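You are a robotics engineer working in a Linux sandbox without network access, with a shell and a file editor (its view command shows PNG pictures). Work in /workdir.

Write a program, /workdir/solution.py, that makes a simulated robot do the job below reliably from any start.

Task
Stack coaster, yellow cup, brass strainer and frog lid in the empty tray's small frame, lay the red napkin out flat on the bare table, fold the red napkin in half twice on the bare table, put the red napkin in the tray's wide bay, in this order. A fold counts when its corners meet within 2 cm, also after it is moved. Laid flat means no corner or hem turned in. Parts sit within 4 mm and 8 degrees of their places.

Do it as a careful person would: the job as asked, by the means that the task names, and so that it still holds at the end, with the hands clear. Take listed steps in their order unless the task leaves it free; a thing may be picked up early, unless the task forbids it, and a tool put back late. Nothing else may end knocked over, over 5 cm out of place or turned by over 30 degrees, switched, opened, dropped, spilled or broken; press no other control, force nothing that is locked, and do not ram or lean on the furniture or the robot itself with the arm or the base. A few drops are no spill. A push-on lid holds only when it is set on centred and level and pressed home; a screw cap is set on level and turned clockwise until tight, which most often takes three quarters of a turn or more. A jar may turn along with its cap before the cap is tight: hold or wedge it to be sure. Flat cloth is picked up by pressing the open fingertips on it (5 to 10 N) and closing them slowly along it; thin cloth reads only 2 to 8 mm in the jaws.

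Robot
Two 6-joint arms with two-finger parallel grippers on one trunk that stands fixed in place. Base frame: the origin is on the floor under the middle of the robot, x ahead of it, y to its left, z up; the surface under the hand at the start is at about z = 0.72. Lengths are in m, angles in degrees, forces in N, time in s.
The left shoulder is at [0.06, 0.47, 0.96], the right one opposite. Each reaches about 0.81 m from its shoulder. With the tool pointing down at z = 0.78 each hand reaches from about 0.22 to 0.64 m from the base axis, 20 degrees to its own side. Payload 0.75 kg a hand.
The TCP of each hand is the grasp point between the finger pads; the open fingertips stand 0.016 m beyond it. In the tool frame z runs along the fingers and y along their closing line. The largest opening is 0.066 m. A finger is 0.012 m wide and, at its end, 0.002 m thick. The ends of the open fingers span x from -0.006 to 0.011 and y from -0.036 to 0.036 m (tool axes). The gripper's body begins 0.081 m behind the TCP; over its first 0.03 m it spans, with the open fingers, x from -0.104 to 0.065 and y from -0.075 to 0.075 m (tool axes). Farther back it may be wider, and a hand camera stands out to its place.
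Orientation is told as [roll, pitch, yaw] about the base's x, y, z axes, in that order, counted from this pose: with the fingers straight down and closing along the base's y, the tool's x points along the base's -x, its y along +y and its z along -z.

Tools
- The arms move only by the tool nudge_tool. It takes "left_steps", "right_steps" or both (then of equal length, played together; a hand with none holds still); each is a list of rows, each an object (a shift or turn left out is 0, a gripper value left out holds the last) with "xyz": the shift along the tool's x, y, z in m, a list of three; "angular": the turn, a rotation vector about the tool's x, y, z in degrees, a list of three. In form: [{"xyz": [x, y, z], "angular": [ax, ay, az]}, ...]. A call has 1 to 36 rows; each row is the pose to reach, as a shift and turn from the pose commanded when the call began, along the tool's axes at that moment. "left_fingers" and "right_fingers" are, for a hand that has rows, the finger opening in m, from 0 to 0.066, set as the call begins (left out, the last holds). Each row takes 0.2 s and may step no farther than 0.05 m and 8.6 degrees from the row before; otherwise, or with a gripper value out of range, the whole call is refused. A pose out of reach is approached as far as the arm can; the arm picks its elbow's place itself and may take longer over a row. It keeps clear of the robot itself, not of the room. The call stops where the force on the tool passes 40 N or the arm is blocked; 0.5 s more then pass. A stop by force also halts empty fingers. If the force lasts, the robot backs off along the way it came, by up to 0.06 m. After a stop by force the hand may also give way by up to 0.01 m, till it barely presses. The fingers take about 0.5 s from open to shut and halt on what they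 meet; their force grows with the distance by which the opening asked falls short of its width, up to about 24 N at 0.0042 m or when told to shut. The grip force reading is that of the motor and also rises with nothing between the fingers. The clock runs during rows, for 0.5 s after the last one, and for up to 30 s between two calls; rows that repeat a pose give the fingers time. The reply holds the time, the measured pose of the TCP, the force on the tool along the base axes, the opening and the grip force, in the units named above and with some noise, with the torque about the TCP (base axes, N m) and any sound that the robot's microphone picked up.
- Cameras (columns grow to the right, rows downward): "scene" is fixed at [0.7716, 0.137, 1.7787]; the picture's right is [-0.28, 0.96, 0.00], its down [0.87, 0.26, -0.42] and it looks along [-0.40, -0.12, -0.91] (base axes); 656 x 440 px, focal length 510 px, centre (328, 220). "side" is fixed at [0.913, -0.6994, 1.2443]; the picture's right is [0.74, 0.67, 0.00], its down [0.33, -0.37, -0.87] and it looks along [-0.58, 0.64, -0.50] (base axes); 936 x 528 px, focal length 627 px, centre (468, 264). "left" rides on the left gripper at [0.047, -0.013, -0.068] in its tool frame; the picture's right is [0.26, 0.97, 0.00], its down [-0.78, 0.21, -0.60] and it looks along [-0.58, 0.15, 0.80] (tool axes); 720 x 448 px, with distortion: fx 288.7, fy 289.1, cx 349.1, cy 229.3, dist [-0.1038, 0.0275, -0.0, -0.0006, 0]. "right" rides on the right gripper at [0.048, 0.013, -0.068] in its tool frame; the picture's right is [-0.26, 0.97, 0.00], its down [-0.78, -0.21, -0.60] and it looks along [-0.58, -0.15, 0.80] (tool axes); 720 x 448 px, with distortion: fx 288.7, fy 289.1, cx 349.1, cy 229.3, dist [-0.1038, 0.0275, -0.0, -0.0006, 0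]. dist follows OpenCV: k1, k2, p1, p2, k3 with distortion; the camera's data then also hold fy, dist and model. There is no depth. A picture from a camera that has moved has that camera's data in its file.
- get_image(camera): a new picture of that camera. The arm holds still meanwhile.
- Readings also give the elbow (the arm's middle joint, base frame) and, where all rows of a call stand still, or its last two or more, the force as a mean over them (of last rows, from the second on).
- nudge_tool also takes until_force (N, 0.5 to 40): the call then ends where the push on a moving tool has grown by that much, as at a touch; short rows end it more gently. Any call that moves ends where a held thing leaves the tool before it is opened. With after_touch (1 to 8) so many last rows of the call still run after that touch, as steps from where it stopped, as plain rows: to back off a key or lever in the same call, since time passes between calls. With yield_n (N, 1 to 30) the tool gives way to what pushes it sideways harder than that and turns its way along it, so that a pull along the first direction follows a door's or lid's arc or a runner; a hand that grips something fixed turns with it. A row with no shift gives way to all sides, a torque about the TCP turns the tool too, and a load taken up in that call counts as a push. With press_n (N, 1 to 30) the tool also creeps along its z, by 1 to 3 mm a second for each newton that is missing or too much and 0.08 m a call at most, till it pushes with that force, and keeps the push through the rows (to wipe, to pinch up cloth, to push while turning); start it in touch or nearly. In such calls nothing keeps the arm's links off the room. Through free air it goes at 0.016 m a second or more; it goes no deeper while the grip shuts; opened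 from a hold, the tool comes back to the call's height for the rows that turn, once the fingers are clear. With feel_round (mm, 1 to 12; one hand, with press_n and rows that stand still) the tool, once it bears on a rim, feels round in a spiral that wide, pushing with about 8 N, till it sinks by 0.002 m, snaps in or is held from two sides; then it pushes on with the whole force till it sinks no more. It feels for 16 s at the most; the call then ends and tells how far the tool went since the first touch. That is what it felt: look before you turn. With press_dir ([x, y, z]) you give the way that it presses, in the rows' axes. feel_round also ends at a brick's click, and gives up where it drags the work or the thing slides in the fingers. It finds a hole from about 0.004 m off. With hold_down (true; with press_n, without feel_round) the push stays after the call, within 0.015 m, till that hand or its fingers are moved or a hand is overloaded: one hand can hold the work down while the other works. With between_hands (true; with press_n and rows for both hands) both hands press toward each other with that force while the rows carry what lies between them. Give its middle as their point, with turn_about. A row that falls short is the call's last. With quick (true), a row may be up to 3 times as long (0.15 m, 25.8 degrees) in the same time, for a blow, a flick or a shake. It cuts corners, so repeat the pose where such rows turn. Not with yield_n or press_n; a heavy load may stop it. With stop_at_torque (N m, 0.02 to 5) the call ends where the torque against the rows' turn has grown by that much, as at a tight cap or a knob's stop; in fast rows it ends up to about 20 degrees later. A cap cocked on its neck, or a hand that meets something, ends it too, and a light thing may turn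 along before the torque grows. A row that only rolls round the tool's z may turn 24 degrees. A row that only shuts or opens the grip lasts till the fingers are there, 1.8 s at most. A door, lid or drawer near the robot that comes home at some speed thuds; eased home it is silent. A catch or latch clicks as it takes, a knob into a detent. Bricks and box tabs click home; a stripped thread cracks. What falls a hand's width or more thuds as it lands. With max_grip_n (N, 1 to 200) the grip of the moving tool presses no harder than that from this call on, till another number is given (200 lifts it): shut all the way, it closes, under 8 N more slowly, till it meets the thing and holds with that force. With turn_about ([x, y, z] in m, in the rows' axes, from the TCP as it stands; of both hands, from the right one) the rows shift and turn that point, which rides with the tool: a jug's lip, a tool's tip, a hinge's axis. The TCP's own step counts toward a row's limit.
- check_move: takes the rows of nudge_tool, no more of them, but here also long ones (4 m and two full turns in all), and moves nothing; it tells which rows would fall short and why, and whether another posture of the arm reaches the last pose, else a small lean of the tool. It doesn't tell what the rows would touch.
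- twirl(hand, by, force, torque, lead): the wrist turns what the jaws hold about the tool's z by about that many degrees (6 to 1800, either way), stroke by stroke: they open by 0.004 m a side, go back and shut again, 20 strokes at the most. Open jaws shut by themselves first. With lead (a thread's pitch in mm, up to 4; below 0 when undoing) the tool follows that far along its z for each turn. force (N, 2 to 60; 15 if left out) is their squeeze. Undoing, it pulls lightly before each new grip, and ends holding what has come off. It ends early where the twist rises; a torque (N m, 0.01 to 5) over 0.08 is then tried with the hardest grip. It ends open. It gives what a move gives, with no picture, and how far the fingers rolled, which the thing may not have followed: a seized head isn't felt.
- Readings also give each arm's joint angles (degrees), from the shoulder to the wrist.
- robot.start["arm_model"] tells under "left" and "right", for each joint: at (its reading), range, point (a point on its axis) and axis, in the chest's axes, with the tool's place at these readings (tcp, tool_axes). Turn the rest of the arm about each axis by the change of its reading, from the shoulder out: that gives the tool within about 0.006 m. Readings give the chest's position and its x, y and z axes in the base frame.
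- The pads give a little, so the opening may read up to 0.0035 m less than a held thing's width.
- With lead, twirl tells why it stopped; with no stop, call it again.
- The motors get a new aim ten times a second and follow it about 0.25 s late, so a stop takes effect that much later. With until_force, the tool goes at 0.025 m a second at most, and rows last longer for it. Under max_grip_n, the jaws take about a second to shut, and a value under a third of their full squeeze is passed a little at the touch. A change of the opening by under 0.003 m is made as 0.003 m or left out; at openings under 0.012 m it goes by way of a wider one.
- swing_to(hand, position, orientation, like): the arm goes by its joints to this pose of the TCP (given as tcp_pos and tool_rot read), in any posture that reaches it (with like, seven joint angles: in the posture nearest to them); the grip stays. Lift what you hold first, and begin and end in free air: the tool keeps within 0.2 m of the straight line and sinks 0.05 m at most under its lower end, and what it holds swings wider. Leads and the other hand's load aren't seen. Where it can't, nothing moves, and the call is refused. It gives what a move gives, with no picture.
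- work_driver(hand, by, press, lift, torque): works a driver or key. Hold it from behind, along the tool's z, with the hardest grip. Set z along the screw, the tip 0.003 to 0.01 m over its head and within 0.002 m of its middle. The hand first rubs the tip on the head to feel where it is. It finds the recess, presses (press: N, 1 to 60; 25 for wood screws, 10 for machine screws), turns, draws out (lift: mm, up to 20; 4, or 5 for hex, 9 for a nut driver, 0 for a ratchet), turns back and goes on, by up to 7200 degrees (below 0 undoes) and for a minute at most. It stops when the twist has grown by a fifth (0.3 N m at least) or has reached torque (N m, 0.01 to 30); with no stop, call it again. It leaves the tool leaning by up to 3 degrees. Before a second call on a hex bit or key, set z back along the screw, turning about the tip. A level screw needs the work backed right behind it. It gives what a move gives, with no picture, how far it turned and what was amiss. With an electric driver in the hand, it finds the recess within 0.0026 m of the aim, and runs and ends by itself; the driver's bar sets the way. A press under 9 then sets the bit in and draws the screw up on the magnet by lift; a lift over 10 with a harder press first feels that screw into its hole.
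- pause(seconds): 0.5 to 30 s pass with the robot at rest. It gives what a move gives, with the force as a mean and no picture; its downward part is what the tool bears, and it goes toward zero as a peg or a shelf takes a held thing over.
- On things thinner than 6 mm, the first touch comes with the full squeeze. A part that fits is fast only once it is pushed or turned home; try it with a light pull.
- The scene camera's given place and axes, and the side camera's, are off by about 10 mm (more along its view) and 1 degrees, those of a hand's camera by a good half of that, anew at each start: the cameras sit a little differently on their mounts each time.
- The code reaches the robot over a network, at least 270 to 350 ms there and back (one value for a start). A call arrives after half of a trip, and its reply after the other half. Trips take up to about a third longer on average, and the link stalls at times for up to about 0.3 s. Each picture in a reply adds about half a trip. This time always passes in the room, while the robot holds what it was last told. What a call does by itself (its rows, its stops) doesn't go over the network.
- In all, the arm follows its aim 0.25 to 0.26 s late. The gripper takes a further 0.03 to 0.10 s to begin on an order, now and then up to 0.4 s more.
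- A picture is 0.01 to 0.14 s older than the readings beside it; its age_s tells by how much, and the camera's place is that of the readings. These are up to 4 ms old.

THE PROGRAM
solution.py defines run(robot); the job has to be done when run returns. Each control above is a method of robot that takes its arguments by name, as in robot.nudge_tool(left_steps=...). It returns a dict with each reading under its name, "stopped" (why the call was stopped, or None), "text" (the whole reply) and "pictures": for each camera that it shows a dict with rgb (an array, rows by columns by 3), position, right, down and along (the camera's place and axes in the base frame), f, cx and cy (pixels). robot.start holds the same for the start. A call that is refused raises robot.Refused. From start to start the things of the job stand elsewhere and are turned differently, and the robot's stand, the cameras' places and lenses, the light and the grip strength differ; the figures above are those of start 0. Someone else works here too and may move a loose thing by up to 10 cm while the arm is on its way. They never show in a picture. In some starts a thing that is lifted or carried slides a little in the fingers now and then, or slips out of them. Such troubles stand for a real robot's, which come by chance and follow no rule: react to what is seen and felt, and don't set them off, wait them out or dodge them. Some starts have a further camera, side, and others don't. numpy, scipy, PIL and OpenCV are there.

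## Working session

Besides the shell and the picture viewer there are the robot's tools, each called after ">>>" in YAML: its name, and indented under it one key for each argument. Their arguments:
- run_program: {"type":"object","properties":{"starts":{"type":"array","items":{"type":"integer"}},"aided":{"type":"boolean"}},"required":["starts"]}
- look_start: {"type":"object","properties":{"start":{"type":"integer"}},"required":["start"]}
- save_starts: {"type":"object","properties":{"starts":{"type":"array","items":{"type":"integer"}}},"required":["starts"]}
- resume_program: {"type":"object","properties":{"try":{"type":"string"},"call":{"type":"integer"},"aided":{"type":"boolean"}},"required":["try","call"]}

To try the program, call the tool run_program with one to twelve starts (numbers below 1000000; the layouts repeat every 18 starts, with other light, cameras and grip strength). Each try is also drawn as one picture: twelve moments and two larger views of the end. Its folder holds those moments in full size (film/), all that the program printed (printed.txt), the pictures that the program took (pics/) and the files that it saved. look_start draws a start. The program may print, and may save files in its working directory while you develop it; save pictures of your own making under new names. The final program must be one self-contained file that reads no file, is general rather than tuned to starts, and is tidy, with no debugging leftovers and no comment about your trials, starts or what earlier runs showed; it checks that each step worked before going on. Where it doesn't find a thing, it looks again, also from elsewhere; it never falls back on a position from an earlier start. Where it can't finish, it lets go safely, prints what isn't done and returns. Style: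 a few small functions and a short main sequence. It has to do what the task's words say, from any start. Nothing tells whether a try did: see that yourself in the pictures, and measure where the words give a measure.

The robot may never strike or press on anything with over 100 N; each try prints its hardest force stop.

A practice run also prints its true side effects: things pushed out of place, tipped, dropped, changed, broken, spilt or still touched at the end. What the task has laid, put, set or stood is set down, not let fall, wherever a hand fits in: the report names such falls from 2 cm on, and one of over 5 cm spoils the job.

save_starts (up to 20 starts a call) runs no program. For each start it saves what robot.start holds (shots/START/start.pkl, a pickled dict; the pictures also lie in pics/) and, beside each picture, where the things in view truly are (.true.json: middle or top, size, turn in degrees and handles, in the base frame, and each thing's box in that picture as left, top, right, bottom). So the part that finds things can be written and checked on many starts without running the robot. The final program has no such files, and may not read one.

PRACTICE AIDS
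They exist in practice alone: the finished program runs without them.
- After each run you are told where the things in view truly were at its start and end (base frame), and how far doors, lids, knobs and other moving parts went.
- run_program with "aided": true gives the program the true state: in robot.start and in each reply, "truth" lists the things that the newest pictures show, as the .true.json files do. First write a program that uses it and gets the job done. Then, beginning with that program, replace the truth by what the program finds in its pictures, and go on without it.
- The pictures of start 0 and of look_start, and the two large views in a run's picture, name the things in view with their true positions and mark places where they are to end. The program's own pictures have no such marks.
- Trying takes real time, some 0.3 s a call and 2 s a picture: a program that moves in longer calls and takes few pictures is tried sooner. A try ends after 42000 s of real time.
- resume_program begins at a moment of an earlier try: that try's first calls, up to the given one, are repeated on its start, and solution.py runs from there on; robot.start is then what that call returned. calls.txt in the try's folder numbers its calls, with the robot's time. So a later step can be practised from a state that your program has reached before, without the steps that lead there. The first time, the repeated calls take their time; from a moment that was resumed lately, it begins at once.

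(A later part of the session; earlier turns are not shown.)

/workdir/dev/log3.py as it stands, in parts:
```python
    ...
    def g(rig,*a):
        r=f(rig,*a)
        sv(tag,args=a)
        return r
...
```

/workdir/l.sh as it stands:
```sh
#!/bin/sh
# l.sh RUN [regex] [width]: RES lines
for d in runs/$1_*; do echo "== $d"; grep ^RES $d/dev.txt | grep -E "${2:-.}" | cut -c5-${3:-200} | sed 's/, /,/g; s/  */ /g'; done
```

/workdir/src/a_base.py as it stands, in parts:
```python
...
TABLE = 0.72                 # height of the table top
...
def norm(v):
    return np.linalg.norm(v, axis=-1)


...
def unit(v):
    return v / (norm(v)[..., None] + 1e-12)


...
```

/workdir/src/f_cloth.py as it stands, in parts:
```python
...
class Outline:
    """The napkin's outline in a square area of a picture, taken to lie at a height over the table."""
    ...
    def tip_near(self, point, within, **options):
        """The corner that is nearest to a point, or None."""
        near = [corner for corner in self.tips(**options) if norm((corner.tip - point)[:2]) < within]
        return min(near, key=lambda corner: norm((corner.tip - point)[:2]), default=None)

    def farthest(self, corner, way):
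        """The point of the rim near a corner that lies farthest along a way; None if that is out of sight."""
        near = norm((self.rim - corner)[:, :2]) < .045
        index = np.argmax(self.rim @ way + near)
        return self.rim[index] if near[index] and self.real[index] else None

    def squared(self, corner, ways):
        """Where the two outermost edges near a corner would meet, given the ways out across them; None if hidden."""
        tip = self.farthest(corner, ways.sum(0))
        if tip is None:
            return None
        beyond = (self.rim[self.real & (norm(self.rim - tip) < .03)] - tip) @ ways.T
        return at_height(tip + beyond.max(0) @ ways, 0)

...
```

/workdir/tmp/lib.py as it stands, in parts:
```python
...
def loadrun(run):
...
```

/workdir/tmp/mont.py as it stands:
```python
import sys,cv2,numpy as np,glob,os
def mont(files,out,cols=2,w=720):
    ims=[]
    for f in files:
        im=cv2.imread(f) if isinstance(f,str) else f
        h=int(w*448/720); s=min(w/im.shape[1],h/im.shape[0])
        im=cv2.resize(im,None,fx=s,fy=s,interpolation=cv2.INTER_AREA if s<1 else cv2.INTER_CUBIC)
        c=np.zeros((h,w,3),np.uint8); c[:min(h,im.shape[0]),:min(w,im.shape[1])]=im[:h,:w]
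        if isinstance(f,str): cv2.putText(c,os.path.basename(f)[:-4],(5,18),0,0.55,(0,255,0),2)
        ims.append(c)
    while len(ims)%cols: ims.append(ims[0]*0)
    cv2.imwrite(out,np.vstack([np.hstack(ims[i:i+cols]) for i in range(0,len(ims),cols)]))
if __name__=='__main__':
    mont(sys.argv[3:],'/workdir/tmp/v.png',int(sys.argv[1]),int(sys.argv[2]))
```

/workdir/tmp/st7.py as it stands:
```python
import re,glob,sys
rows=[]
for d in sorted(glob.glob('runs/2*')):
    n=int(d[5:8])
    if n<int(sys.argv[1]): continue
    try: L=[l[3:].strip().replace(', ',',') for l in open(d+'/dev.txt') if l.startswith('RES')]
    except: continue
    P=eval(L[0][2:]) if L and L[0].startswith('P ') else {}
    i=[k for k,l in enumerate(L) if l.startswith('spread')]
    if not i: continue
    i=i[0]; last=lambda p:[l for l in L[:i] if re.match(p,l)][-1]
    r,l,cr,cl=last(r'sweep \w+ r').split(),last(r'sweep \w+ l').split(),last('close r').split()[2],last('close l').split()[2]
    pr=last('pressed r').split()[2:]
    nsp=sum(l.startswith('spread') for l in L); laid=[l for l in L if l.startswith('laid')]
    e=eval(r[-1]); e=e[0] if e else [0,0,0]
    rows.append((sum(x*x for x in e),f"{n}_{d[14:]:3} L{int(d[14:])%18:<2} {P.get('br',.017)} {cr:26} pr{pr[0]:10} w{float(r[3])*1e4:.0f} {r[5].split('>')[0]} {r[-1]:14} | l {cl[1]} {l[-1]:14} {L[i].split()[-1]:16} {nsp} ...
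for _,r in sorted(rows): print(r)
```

View /workdir/tmp/v.png

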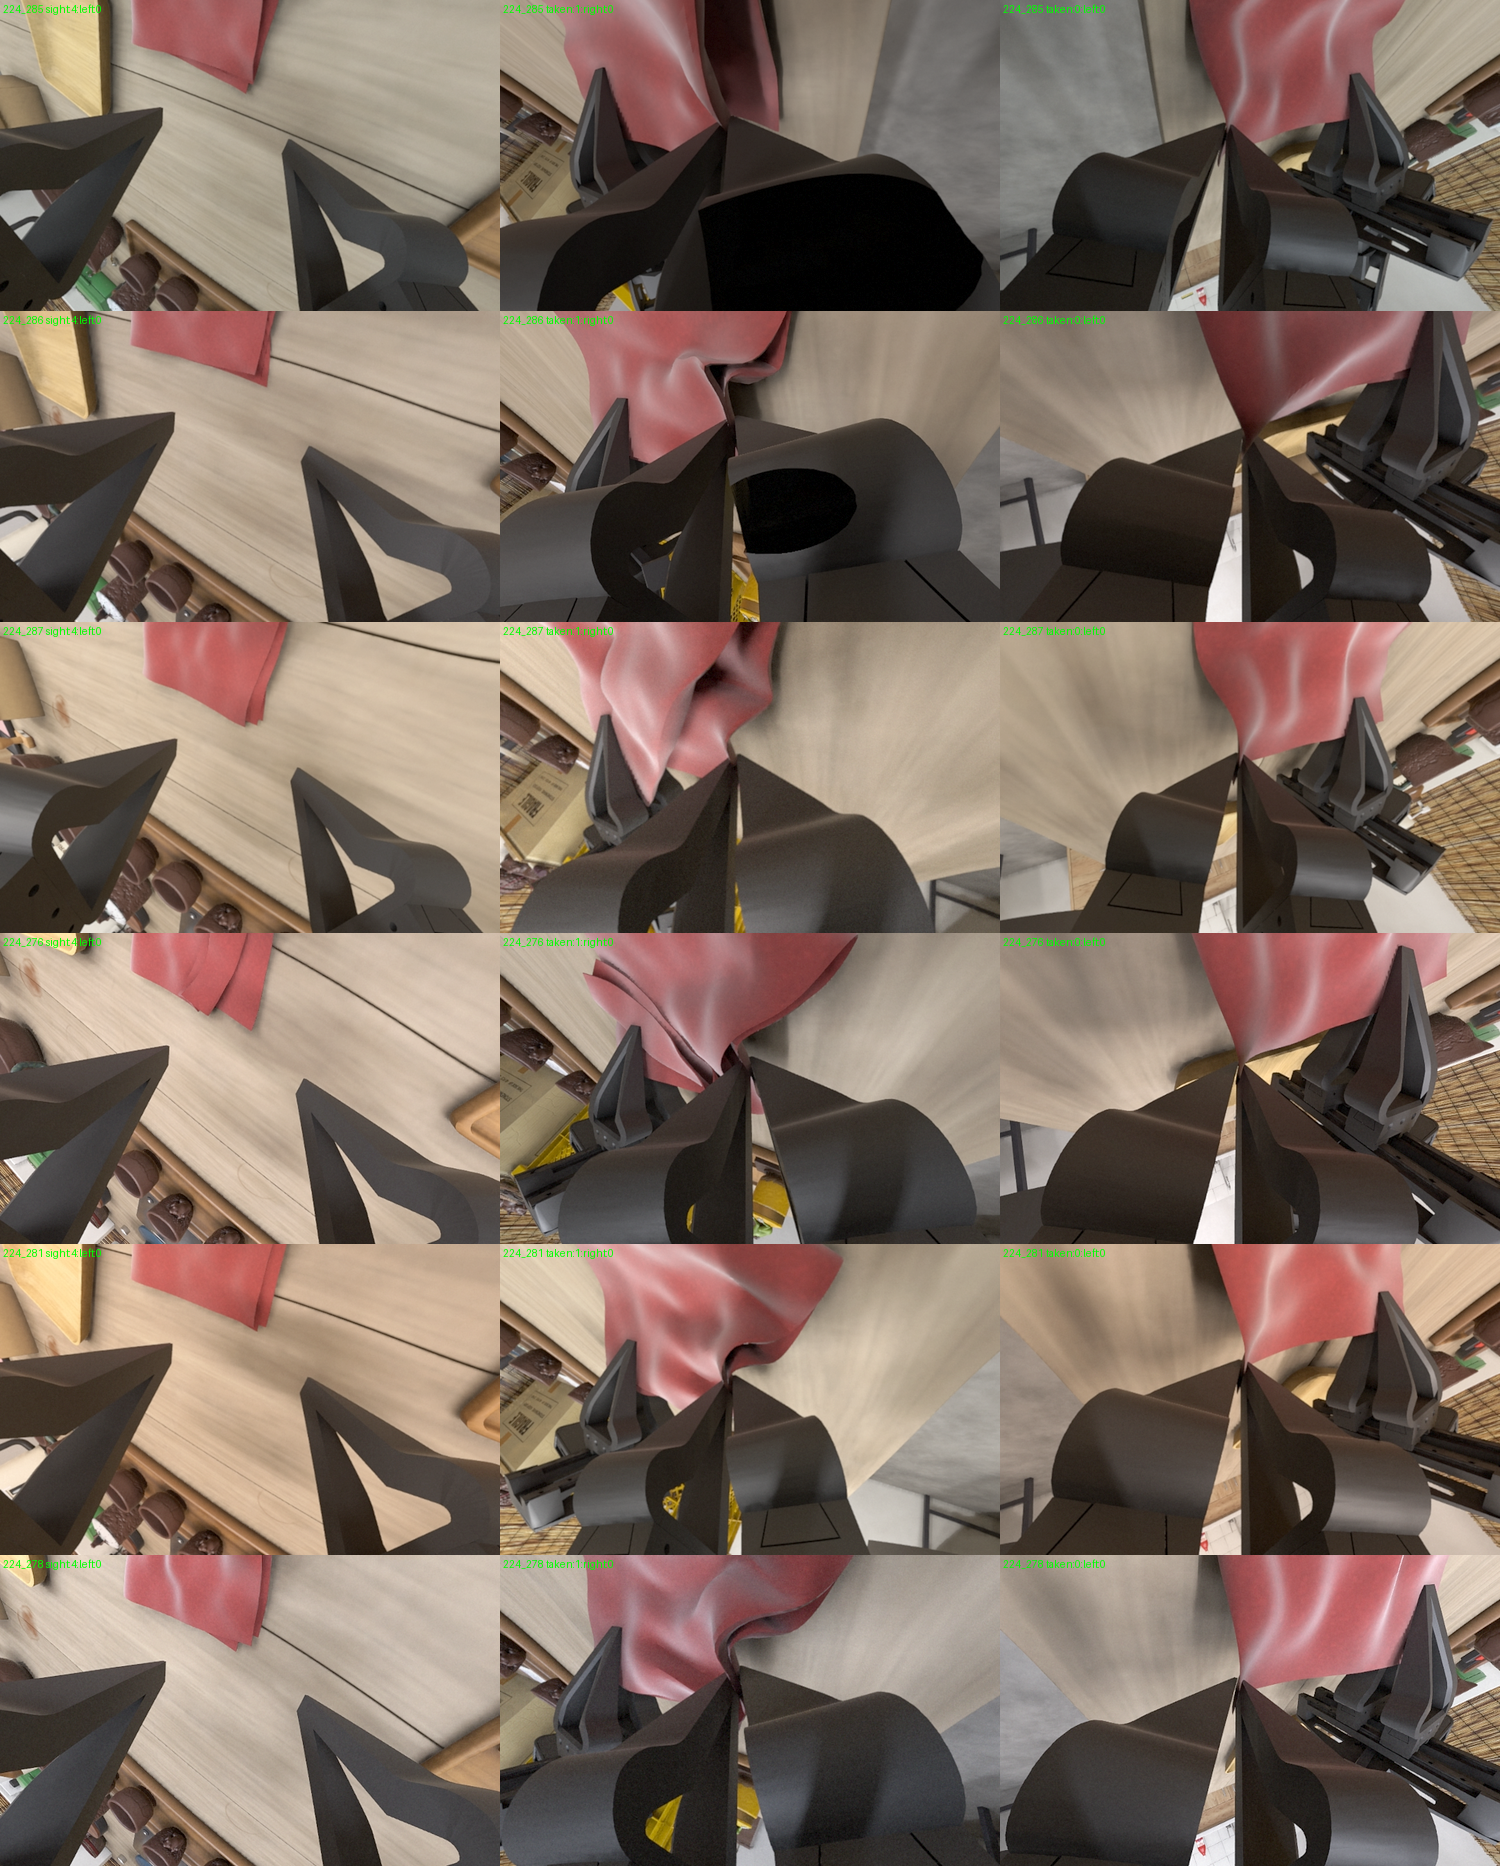

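```bash
cd /workdir; python3 tmp/st4.py 224; python3 tmp/st7.py 224 | cut -c1-150; ./l.sh 224 'laid \[' 100 | paste - - | cut -c9-; cat src/b1_room.py | sed -n 1,140p
```

```text
run | sides l r | leans | before | lands | n | width | moved | hang z | span | F1
224 282 264 262|  5  35|128 136 130 132|lr     2  0 19| -5  -7  11  -7|33 30 38 39|247|  5   5   5   8
224 281 271 269|-15  20|133 137 132 137|lr     1 18 18| 17  -8  15  -7|28 28 31 35|253|  3   9   9   8
224 283 272 266| 10  15|136 134 135 130|lr     1 17 17| 19  -8  13  -7|25 22 36 42|234|  7  11   4  11
224 288 270 272|  5  15|132 137 134 138|lr     1 19 18| 11 -11  13 -12|31 26 32 35|241| 10   9   6  12
224 279 263 269| -5  15|128 135 131 138|lr     2  0 16|  1  -6  17 -10|34 37 31 32|249|  7  12   6  11
224 280 265 271|  0  15|132 133 138 132|lr     2  0 17| -1  -9  17  -9|37 39 30 29|248|  5   8  10  10
224 285 265 268| -5  15|130 135 136 133|lrrr   1 18 18|  7 -16  18  -6|32 39 33 34|248|  2   9   9  12
224 278 266 272| 10  15|131 135 138 133|lrr    1 19 15| 15  -9  15 -12|33 27 33 38|237|  9   6   8  15
224 286 275 272| 15  15|136 138 133 139|llr    1 17 17| 13 -14  15 -12|27 27 31 30|231|  4  14   8  16
224 284 270 265| 15  15|133 137 133 131|llr    1 17 14| 13 -13  -2 -10|26 22 28 46|232| 13  14  -5  14
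224 276 267 270| 15  15|131 136 137 134|lr     1 17 17| 11 -13  17  -7|29 28 30 28|233|  5  11   9  17
224 287 271 258| 15  15|133 137 130 126|llr    1 18 18| 13 -12  11 -12|28 26 30 41|234|  6  13  -6  24
224_287 L17 0.017 (2,[-3,-1,2],85,85,91)     pr[3,1,0]    w14 t10 [[9,-2,0]]     | l 1 [[17,-8,-8]]   [0.0018,0.0014]  1 [271,269,258,260]
224_278 L8  0.017 (2,[1,-1,2],114,113,89)    pr[2,3,2]    w15 t10 [[4,1,-11]]    | l 1 [[18,0,-9]]    [0.0019,0.0015]  1 [266,271,272,268]
224_288 L0  0.017 (2,[-3,-1,2],90,87,91)     pr[2,2,1]    w19 t10 [[4,-1,-11]]   | l 1 [[18,0,-13]]   [0.0018,0.0019]  1 [270,265,272,272]
224_279 L9  0.017 (2,[-4,0,2],97,95,90)      pr[2,1,1]    w14 t10 [[6,-4,-10]]   | l 1 [[11,-4,-20]]  [0.0016,0.0014]  1 [263,264,269,273]
224_280 L10 0.017 (2,[1,-1,2],99,98,90)      pr[2,2,2]    w17 t10 [[3,2,-12]]    | l 1 [[18,-7,-6]]   [0.0017,0.0017]  1 [265,267,271,274]
224_276 L6  0.017 (2,[1,-3,2],90,92,91)      pr[1,-1,1]   w14 t10 [[1,1,-13]]    | l 1 [[20,-7,-11]]  [0.0017,0.0014]  1 [267,270,270,270]
224_282 L12 0.017 (2,[-4,-4,2],106,105,88)   pr[4,-2,0]   w17 t45 [[12,-2,-5]]   | l 1 [[18,0,-6]]    [0.0019,0.0017]  1 [264,269,262,270]
224_286 L16 0.017 (2,[-3,-2,2],95,96,92)     pr[1,1,1]    w14 t10 [[5,-3,-12]]   | l 1 [[14,-3,-17]]  [0.002,0.0014]   1 [275,266,272,269]
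224_281 L11 0.017 (2,[-4,-4,2],117,119,89)   pr[2,0,0]    w19 t40 [[13,-3,-4]]   | l 1 [[17,-8,-9]]   [0.0018,0.0018]  1 [271,267,269,275]
224_285 L15 0.017 (2,[1,-3,2],111,110,89)    pr[4,3,0]    w18 t35 [[15,0,-7]]    | l 1 [[21,6,-15]]   [0.0021,0.0018]  1 [265,263,268,269]
224_283 L13 0.017 (2,[1,-2,2],117,122,89)    pr[4,1,2]    w20 t30 [[16,0,-11]]   | l 1 [[16,-1,-5]]   [0.0017,0.0017]  1 [272,253,266,270]
224_284 L14 0.017 (2,[0,-2,2],117,118,89)    pr[1,0,2]    w17 t40 [[13,-3,-22]]  | l 1 [[20,4,-12]]   [0.002,0.0017]   1 [270,257,265,273]
224_start276	laid [1,2,3,0] [267,270,270,270] [374,387] [6,8,5,6] (0.95,0.731)
224_start278	laid [1,2,3,0] [266,271,272,268] [373,389] [2,7,16,6] (0.96,0.736)
224_start279	laid [1,2,3,0] [263,264,269,273] [371,384] [12,8,1,5] (0.92,0.736)
224_start280	laid [1,2,3,0] [265,267,271,274] [376,385] [3,8,4,7] (0.95,0.732)
224_start281	laid [1,2,3,0] [271,267,269,275] [375,390] [9,5,3,3] (0.93,0.733)
224_start282	laid [1,2,3,0] [264,269,262,270] [368,386] [1,1,1,1] (0.93,0.733)
224_start283	laid [1,2,3,0] [272,253,266,270] [361,388] [1,13,1,3] (0.91,0.733)
224_start284	laid [1,2,3,0] [270,257,265,273] [365,387] [3,16,4,3] (0.91,0.736)
224_start285	laid [1,2,3,0] [265,263,268,269] [370,384] [8,5,3,10] (0.93,0.735)
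224_start286	laid [1,2,3,0] [275,266,272,269] [374,391] [9,8,4,5] (0.96,0.731)
224_start287	laid [1,2,3,0] [271,269,258,260] [357,389] [4,1,24,4] (0.95,0.744)
224_start288	laid [1,2,3,0] [270,265,272,272] [372,391] [10,7,3,5] (0.95,0.732)


# ---------------------------------------------------------------- keeping clear

def hand_balls():
    """Balls that enclose a hand, fingers first: x, y, z and radius in its frame, and the side it opens to."""
    fingers = [(0, side * r / 2, -back, r, side) for back, r in ((.03, .009), (.055, .015), (.08, .021))
               for side in (-1, 1)]
    rail = [(x, y, -.11, .017, 0) for x in (-.015, .015) for y in (-.06, -.03, 0, .03, .06)]
    camera = [(x, y, -.093, .016, 0) for x in (.04, .053) for y in (-.012, .012)]
    rest = [(-.05, 0, -.125, .025, 0), (-.085, 0, -.125, .028, 0), (-.085, 0, -.15, .025, 0),
            (0, 0, -.15, .04, 0), (0, 0, -.19, .04, 0)]
    return np.array(fingers + rail + camera + rest)


class Room:
    """What the arms must keep clear of, and how far poses fail to."""

    BALLS = hand_balls()
    RADII = np.r_[BALLS[:, 3], [.04] * 5]
    MARGIN = 0.007

    def __init__(self):
        self.boxes, self.edge = {}, None
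        self.put("platform", [-.04, 0, .81], [.218, .62, .05])

    def put(self, name, middle, half, yaw=0.0):
        self.boxes[name] = (level(middle, yaw), np.array(half))

    def top_near(self, point, radius):
        """The height of the tallest thing on the table within a radius of a point."""
        return max([TABLE] + [pose[2, 3] + half[2] for pose, half in self.boxes.values() if norm(
            np.maximum(np.abs((point - pose[:3, 3]) @ pose[:3, :2]) - half[:2], 0)) <= radius])

    def bare(self, points, margin):
        """Whether all points lie on the bare table, with a margin to its edge and to the things on it."""
        return all(point[0] > self.edge + margin and self.top_near(point, margin) == TABLE for point in points)

    def arm_strain(self, arm, poses, width, stretch=0):
        """For a stack of poses: the centres of the arm's balls, and by how much each limit is passed."""
        elbow, wrist, angles = arm.posture(poses)
        local = self.BALLS[:, :3] + np.outer(self.BALLS[:, 4], [0, width / 2, 0])
        hand = np.einsum("nij,kj->nki", poses[:, :3, :3], local) + poses[:, None, :3, 3]
        balls = np.hstack([hand, wrist[:, None] + (elbow - wrist)[:, None] * np.linspace(0, 1, 5)[:, None]])
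        out, rise = norm((wrist - arm.shoulder)[:, None, :2]), wrist[:, 2:] - arm.shoulder[2]
        span = np.hypot(out, rise)
        down, aside = angles[:, 1:2] * np.cos(np.radians(angles[:, :1])), angles[:, 1:2] * np.sin(np.radians(angles[:, :1]))
        over = [span - 0.57 - stretch, 0.2 - span, (np.abs(angles[:, 1:]) - [118, 162]) / 500, (29 - down - np.hypot(aside, 10)) / 500,
                np.hypot(out - 0.302, np.minimum(rise - 0.047, 0)) - 0.294, (TABLE + self.MARGIN + self.RADII - balls[..., 2])[:, 6:]]
        for pose, half in self.boxes.values():
            beyond = np.abs((balls - pose[:3, 3]) @ pose[:3, :3]) - half
            over.append(self.RADII + self.MARGIN - norm(np.maximum(beyond, 0)) - np.minimum(beyond.max(-1), 0))
        return balls, np.hstack(over)

    def strain(self, poses, widths, moving):
        """By how much the moving arms pass each limit, for stacks of poses of one or both arms."""
        parts = [self.arm_strain(arm, poses[arm], widths[arm]) for arm in poses]
        over = [part[1] for arm, part in zip(poses, parts) if arm in moving]
        if len(parts) == 2:
            apart = norm(parts[0][0][:, :, None] - parts[1][0][:, None]) - self.RADII - self.RADII[:, None]
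            over.append((3 * self.MARGIN - apart.min(-1)) / 2)
        return np.maximum(np.hstack(over), 0)

    def ease(self, goals, widths, give, change=None):
        """Poses near the goals that pass no limit, the change that leads to them and the strain left.

        give tells, for each arm that may yield, how readily it does: the shift, then the turns
        about its heading, its closing line and the vertical.
        """
        scale = np.concatenate([np.r_[[g[0]] * 3, np.radians(g[1:])] for g in give.values()])
        last = np.zeros(len(scale)) if change is None else change
        change, probes = last, np.vstack([np.zeros(len(scale)), np.eye(len(scale)) * 0.01])

        def varied(changes):
            poses = {arm: np.repeat(goal[None], len(changes), 0) for arm, goal in goals.items()}
            for arm, part in zip(give, np.split(changes * scale, len(give), 1)):
                axes = level([0, 0, 0], heading(goals[arm][:3, 1]) - 90)[:3, :3]
                tilt, spin = (Rotation.from_rotvec(part[:, 3:] * share @ axes.T) for share in ([1, 1, 0], [0, 0, 1]))
                poses[arm][:, :3, :3] = (spin * tilt).as_matrix() @ goals[arm][:3, :3]
                poses[arm][:, :3, 3] += part[:, :3]
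            return poses

        for count in range(50):
            over = self.strain(varied(change + probes), widths, give) / 0.001
            slope = (over[1:] - over[0]) / 0.01
            step = np.linalg.solve(slope @ slope.T + np.eye(len(scale)), -slope @ over[0] - change + 0.5 * last)
            if norm(step) < 0.01:
                break
            change = change + step / max(1, norm(step) / (0.7 * 0.9 ** count))
        poses = varied(change[None])
        return {arm: poses[arm][0] for arm in give}, change, self.strain(poses, widths, give).max()
```

```bash
cd /workdir; cat tmp/lib.py | head -50; cat > tmp/bl.py <<'E'
from lib import *
import glob,re
rows=[]
for run in sorted(glob.glob('runs/22[1-4]_*')):
    L=open(run+'/dev.txt').read().split('\n'); g=[i for i,l in enumerate(L) if l.startswith('RES  grips')]
    if not g: continue
    ns=[int(l.split()[0][1:]) for l in L[:g[0]] if re.match(r"#\d+ pic.*'(left|right)",l)][-4:]
    o=eval(re.search(r'laid (\[.*?\])','\n'.join(L))[1])
    rig,V,T=loadrun(run,ns); N={v.n:v for v in V}
    for n,k in zip(ns,(0,1,3,2)):
        v=N[n]; c=np.array(v.T['red napkin']['own_corners'] if 'own_corners' in v.T['red napkin'] else [x for kk,x in v.T['red napkin'].items() if 'own' in kk][0])[o]
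        ol=Outline(v,.6*c[k]+.4*c.mean(0),.14); ways=unit((c[k]-c[[k-1,(k+1)%4]])*[1,1,0])
        s,f=ol.squared(c[k],ways),ol.farthest(c[k],ways.sum(0)); t=ol.tip_near(c[k],.03,span=14,widest=160)
        rows.append((round((c[k,2]-TABLE)*1000),run[5:8]+run[-4:],k,None if s is None else round(norm((s-f)[:2])*1000),t and round(t.angle)))
for r in sorted(rows,key=lambda r:-r[0]):
    if r[0]>12 or (r[3] or 0)>6 or (r[4] or 0)>102: print(*r,end=' | ')
print(len(rows))
E
```

```text
import sys; sys.path.insert(0,"/workdir/tmp")
import pickle,sys,json,glob,time
for f in sorted(glob.glob('/workdir/src/*.py')): exec(compile(open(f).read(),f,'exec'))
np.set_printoptions(precision=3,suppress=True,linewidth=200)
def truth(n):
    T={}
    for f in glob.glob(f'/workdir/shots/{n}/pics/*.true.json'):
        for t in json.load(open(f))['things']: T[t['name']]=t
    if 'guest tray' not in T: b=T["tray's wide bay"]['top']; T['guest tray']=dict(centre=[b[0],b[1]-.044,.728],yaw=-90.,foot_top_z=[.72,.736])
    return T
def startof(n): return pickle.load(open(f'/workdir/shots/{n}/start.pkl','rb'))
def furnish_true(room,T):
    t=np.array(T['guest tray']['centre']); d=T['bamboo dish']
    room.put('tray',t,[.095,.14,.008]); room.put('stack',[t[0],t[1]-.0915,.775],[.026,.026,.055])
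    room.put('dish',d['centre'],[.086,.086,.011],d['yaw']); room.put('crate',[t[0]+.115+.2,t[1]+.04+.2,.875],[.2,.2,.155])
NAMES={'guest tray':TRAY,'bamboo dish':DISH,'wooden coaster':COASTER,'yellow guest cup':CUP,'brass strainer':STRAINER,'frog lid':LID}
def tpose(t):
    return level([*t['centre'][:2],t['foot_top_z'][0] if 'foot_top_z' in t else TABLE],t['yaw']+90)
def draw(view,things,im=None,s=1):
    im=cv2.resize(view.rgb[...,::-1].copy(),None,fx=s,fy=s,interpolation=cv2.INTER_CUBIC) if im is None else im
    for th in things:
        p=view.project(apply(th.pose,th.hull))
        if np.abs(p).max()<3000: cv2.polylines(im,[cv2.convexHull(((p+.5)*s*16-8).astype(np.int32))],True,(0,255,0),1,cv2.LINE_AA,4)
    return im
from mont import mont
from PIL import Image
class Fake:
    def __init__(s,start): s.start=start
def loadrun(run):
    start,P=pickle.load(open(run+'/log.pkl','rb')); rig=Rig(Fake(start)); V=[]; T={t['name']:t for t in start.get('truth',[])}
    F=sorted([f for f in glob.glob(run+'/pics/*.png') if '/000_' not in f],key=lambda f:int(f.split('/')[-1].split('_')[0]))[-len(P):]
    for (n,cam,last,pic,tr),f in zip(P,F):
        for a in rig.arms: a.note(last)
        T.update({t['name']:t for t in tr or []})
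        m=rig.stand if cam=='scene' else getattr(rig,cam,None)
        if m is None: continue
        v=View({**pic,'rgb':np.array(Image.open(f).convert('RGB'))},m,[a for a in rig.arms if a is not m]); v.n=n; v.f=f; v.T=dict(T); V.append(v)
    return rig,V,T
def loadcal(run,state):
    """views with the calibration of a saved state; each view keeps both hands' poses"""
    S=pickle.load(open(state,'rb')); start,P=pickle.load(open(run+'/log.pkl','rb')); start=dict(start); start['arm_model']=S['model']; rig=Rig(Fake(start)); V=[]
    for a,e,w in zip((*rig.arms,rig.stand),S['err'],S['woods']): a.error,a.wood=e,w
    for th,p in zip(THINGS,S['poses']): th.put(p)
    rig.room.boxes,rig.room.edge=S['boxes'],S['edge']; T={}
    F=sorted([f for f in glob.glob(run+'/pics/*.png') if '/000_' not in f],key=lambda f:int(f.split('/')[-1].split('_')[0]))[-len(P):]
    for (n,cam,last,pic,tr),f in zip(P,F):
        for a in rig.arms: a.note(last)
        T.update({t['name']:t for t in tr or []})
        m=rig.stand if cam=='scene' else getattr(rig,cam,None)
        if m is None: continue
```

```bash
cd /workdir; cp -r src bak/src_224; cat src/h_turn.py; cat dev/var.py
```

```text
# ---------------------------------------------------------------- the second fold, and stowing
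# One hand lifts an end of the folded napkin a little by its crease. The other one passes a finger under the raised
# hem and along it to the open corner. So it takes all layers there by their faces, flat and in line.

# Stations of that finger: shares of its depth and of the hem, height and share of its roll; and height of the crease.
SLIDE = [(-.9, 1, .03, 1, .05), (-.3, 1, .014, 1, .05), (.95, 1, .004, 1, .05), (1, 1, .028, 1, .05), (1, .45, .02, .5, .04), (1, 0, .014, 0, .025)]


class End:
    """The right (side 1) or left end of the folded napkin. Its axes run into the cloth, to the crease and up."""

    def __init__(self, corner, yaw, side, opposite=None):
        self.corner, self.yaw, self.side, self.opposite = at_height(corner, 0), yaw, side, opposite
        self.axes = np.array([toward(yaw), toward(yaw + 90 * side), UP])

    def at(self, *offset):
        return self.corner + np.array(offset) @ self.axes

    def sight(self, view):
        """Puts the open corner where a picture shows it. False if it does not."""
        corner = Outline(view, self.corner, .08, .006).squared(self.corner, -self.axes[:2])
        DBG('sight', self, corner)
        self.corner = self.corner if corner is None else corner
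        return corner is not None

    def crease_hand(self, tip, share):
        """The hand that holds the crease, after a share of the turn."""
        return tilted(hand_pose(tip, self.yaw + 190 + 135 * share), self.yaw - 125, 32)

    def corner_hand(self, tip, tilt, lean, roll=0):
        """The hand that holds the open corner, tilted into the cloth, leaning and rolled away from the crease."""
        return tilted(hand_pose(tip, self.yaw - (90 + roll) * self.side, lean), self.yaw, tilt)


def standing(pose, width, point):
    """The tilted hand, opened to a width, with the middle of its lower fingertip just over a point."""
    edge = apply(pose, [[x, -np.sign(pose[2, 1]) * (width / 2 + .002), 0] for x in (-.006, .011)])
    return shifted(pose, point - np.r_[edge.mean(0)[:2], edge[:, 2].min()])


def pinch_crease(rig, arm, end, guess, along):
    """Pins the layers near the crease's end with one fingertip, and rolls the crease up against it with the other."""
    width, tilt = P.get('w', .036), 6
    rig.travel({arm: viewpoint(rig, arm, guess, end.yaw + 180, 20, .09)}, grip=width, max_grip_n=200)
    crease = Outline(rig.look(arm), guess, .07, .006).squared(guess, end.axes[:2] * [[-1], [1]])
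    if crease is None:
        return False
    DBG('crease', end, crease)
    goal = cheapest(rig, arm, [(abs(lean - 20), standing(tilted(hand_pose(crease, end.yaw + 180, lean), end.yaw - 90 * end.side, tilt),
                                                         width, crease + [along, P.get('edge', .012), .002] @ end.axes))
                               for lean in range(5, 51, 5)], width)
    rig.steer({arm: shifted(goal, UP * .03)})
    rig.lower({arm: goal}, hover=.012, within=.003)
    for grip in np.linspace(width, .009, 4):
        behind = (arm.tip - goal[:3, 3]) @ end.axes[1] + P.get('follow', 0) * (width - grip) / 2
        bear_down(rig, {arm: -end.axes[1] * behind * (grip < width)}, grip, P.get('fm', 5))
        DBG('closing', arm)
    ease_off(rig, [arm])
    rig.stay([arm], grip=0)
    DBG('pinched', end, arm)
    return has_cloth(arm)


def take_corner(rig, arm, lifter, end, bite):
    """Raises the pinched crease, slides a finger in under it and on to the open corner, and shuts the hand there."""
    def raised(height):
        return {lifter: shifted(pinch, [0, -height ** 2 / .22, height] @ end.axes)}

    inset, slit = (.024, P.get('slit', .006)) if end.side > 0 else (.03, P.get('slit3', .016))

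    def slide(tilt, lean, back, roll):
        run = (lifter.tip - end.corner) @ end.axes[1] - inset - .005
        return [{arm: standing(end.corner_hand(end.corner, tilt, lean - back * rolled, roll * rolled), OPEN if into < 1 else slit,
                               end.at(into * bite, inset + run * share, height))} | raised(crease)
                for into, share, height, rolled, crease in SLIDE]

    pinch = tilted(lifter.pose, end.yaw - 90 * end.side, max(30 - np.degrees(abs(lifter.pose[2, 1])), 0))
    rig.steer(raised(.03), raised(.05), speed=0.05)
    if not (end.sight(rig.look(arm)) and has_cloth(lifter)):
        rig.steer(raised(.015), speed=0.05)
        return False
    way = min((slide(*angles) for angles in product((57, 53, 49, 45), (10, -5), (0, 12, 24), (0, 15, 30))),
              key=lambda way: max(rig.strain(way), .002))
    for part, grip in ((way[:2], None), (way[2:3], None), ([{arm: way[3][arm]}], slit), (way[4:], None)):
        rig.steer(*part, give=(.001, 5, 10, 10), speed=0.05, grip=grip)
        DBG('slide', end, arm)
    end.bite, end.span = end.axes @ (arm.tip - end.corner), (pinch[:3, 3] - arm.tip) @ end.axes[1]
    end.ear = bite + .006
    rig.stay([arm], grip=0)
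    return has_cloth(arm, lifter)


def slip_off(rig, arm):
    """Opens the hand a little and draws it back along its fingers."""
    rig.stay([arm], grip=.024)
    rig.steer({arm: arm.pose @ frame(position=-UP * .065)}, give=FREE, speed=0.06)


def take_end(rig, side, along, bite, thickness):
    """Takes an end of the folded napkin in both hands, anew while layers are missing. Returns the end, or None."""
    lifter, taker = rig.arms[::side]
    for least in (thickness, 0, 0):
        corners = overview(rig).corners()
        crease, corner, opposite = corners[[1, 2, 3] if side > 0 else [0, 3, 2]]
        end = End(corner, heading(side * np.array([1, -1, -1, 1]) @ corners), side, opposite)
        DBG('end', end)
        rig.travel({taker: end.corner_hand(end.at(-.03, -.01, .085), 30, 0)}, grip=OPEN, max_grip_n=200)
        taken = pinch_crease(rig, lifter, end, crease, along) and take_corner(rig, taker, lifter, end, bite)
        DBG('taken', end, taken)
        if taken and taker.width > least:
            return end
        for arm in (taker, lifter):
            slip_off(rig, arm)
    return None


def turn_over(rig, end):
    """Draws the strip along by its held end, turns that over like a page and lays it on the other end.

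    How high the end is lifted sets the length of the upper half. If that is short, it drags the lower corner along.
    """
    def hands(angle, radius):
        ray, share = [-np.cos(np.radians(angle)), 0, np.sin(np.radians(angle))] @ far.axes, angle / 180
        tip = far.at(-SIDE / 2, end.bite[1] - P.get('out', 0) * share, .004) + ray * radius
        return {rig.left: far.crease_hand(tip + far.axes[1] * (end.span - .002 - .002 * share) + ray * (end.ear - .008) * share, share),
                rig.right: far.corner_hand(tip, 60 - 50 * share, 10)}

    def swing(*stations):
        rig.steer(*[hands(*station) for station in stations], give=(.002, 15, 20, 15), speed=0.06)
        view, lower, before = rig.look(rig.right), End(far.corner, -90, -1), far.corner
        view.clear[:, :int(view.project(rig.right.tip)[0]) + 10] = 0
        lower.sight(view)
        far.corner = lower.corner
        DBG('far', far)
        return far.corner[1] - before[1]

    x, y, _ = end.opposite
    clear = DISH.place[1] + .085 * np.abs(toward(DISH.yaw)).sum()
    far, lift, reach = End([x, min(max(clear + SIDE / 2 + .01, (x - .42) / 2), y)], 90, 1), SIDE / 2 - end.ear - P.get('lift', .0105), SIDE / 2 - end.ear - P.get('reach', .007)
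    first = hands(25, .09)
    ahead = far.axes[0] * max(rig.right.tip[1] - first[rig.right][1, 3] - .04, 0)
    rig.steer({arm: shifted(first[arm], ahead) for arm in rig.arms}, give=(.002, 15, 20, 15), speed=0.06, free=False)
    swing((25, .09), (60, .08))
    for attempt in range(3):
        swing((90, lift), (120, lift - .005))
        dragged = swing((145, reach), (165, reach))
        if dragged < .005:
            break
        swing((130, lift - .015))
        lift += dragged / 2
    rig.steer(hands(P.get('last', 174), reach), give=(.002, 15, 20, 15), speed=0.04, free=False)
    DBG('far', far)
    smooth_off(rig, rig.arms, far.axes[0] * (end.ear + P.get('wipe', .025)))


def smooth_off(rig, arms, way):
    """Lets go of corners that stand up between the fingers, and wipes them down along a way."""
    rig.stay(arms, grip=P.get('op', .026))
    DBG('off', arms[-1])
    rig.steer({arm: shifted(arm.pose, way + UP * .004) for arm in arms}, give=(.002, 15, 20, 15), speed=0.04)
    DBG('off', arms[-1])
    rig.steer(lifted(now(arms), .07), give=FREE)


def fold_again(rig):
    """Folds the strip in half."""
    end = take_end(rig, 1, P.get('along2', .025), P.get('bite2', .029), 0)
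    if not end:
        return False
    turn_over(rig, end)
    return overview(rig).fills(.145, .14, .018)


def fold_napkin(rig):
    """Lays the napkin out and folds it twice; begins anew if a fold does not come out."""
    for attempt in range(P.get('tries', 3)):
        lay_out(rig)
        if fold_once(rig) and fold_again(rig):
            return
        let_go(rig, rig.arms)
    raise Trouble("the corners do not meet")


# Stations of the hand that lays the folded napkin down: x, y and height from its middle, lean and tilt.
STAND = [(-.005, -.07, .19, 30, 0), (-.005, -.074, .15, 30, 5), (.012, -.055, .122, 20, 15), (.02, -.012, .095, 13, 28),
         (.024, .018, .058, 12, 38), (.032, .028, .03, 12, 40), (.044, .032, .02, 12, 40)]


def make_room(rig):
    """Draws the folded napkin away from the stack, if a hand would not fit between them."""
    corners = overview(rig).corners()
    by = corners[[0, 3], 1].mean() - TRAY.place[1] + .3
    if by > .015:
        tow(rig, corners[1:3].mean(0) + [0, .035, 0], toward(-90) * by)


def stow(rig):
    """Lifts the folded napkin by its open corner, stands it on its fold in the tray's wide bay and lays it down."""
    def hand(place, x, y, height, lean, tilt):
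        return {rig.left: place @ tilted(hand_pose([x, y, height], 0, lean), -90, tilt)}

    make_room(rig)
    end = take_end(rig, -1, P.get('along3', .045), P.get('bite3', .05), 0)
    if not end:
        raise Trouble("cannot pick up the folded napkin")
    slip_off(rig, rig.right)
    park(rig, [rig.right])
    here, bay = level(end.at(.07, .07, 0), end.yaw + 90), TRAY.pose @ frame(position=[0, .044, .006])
    rig.steer(*[hand(here, *station) for station in ((.04, .03, .07, 15, 32), (.01, .02, .13, 25, 15), (-.02, .03, .19, 30, 0))], speed=0.08)
    DBG('carry', 'up')
    rig.travel(hand(bay, 0, -.02, .28, 30, 0), over=.29, give=HELD, speed=0.12)
    for way in (STAND[:2], STAND[2:4], STAND[4:]):
        rig.steer(*[hand(bay, *station) for station in way], give=(.002, 15, 20, 15), speed=0.07)
        DBG('carry', 'lay')
    slip_off(rig, rig.left)
    DBG('off', rig.left)
    if not overview(rig).fills(.145, .14, .03):
        raise Trouble("the napkin has come unfolded")


def DBG(*a):
    pass
VAR=[dict(bite2=.037),dict(w=.03,edge=.009,follow=.6,slit=.016),dict(w=.026,edge=.008,follow=.9,bite2=.037,slit=.016),dict(edge=.018,follow=.9)]
def variant(robot):
    for k in range(999):
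        try: os.mkdir(f'/workdir/tmp/lock/{k}'); break
        except FileExistsError: pass
    return dict(lay=6,pics=0)|VAR[k%len(VAR)]
```

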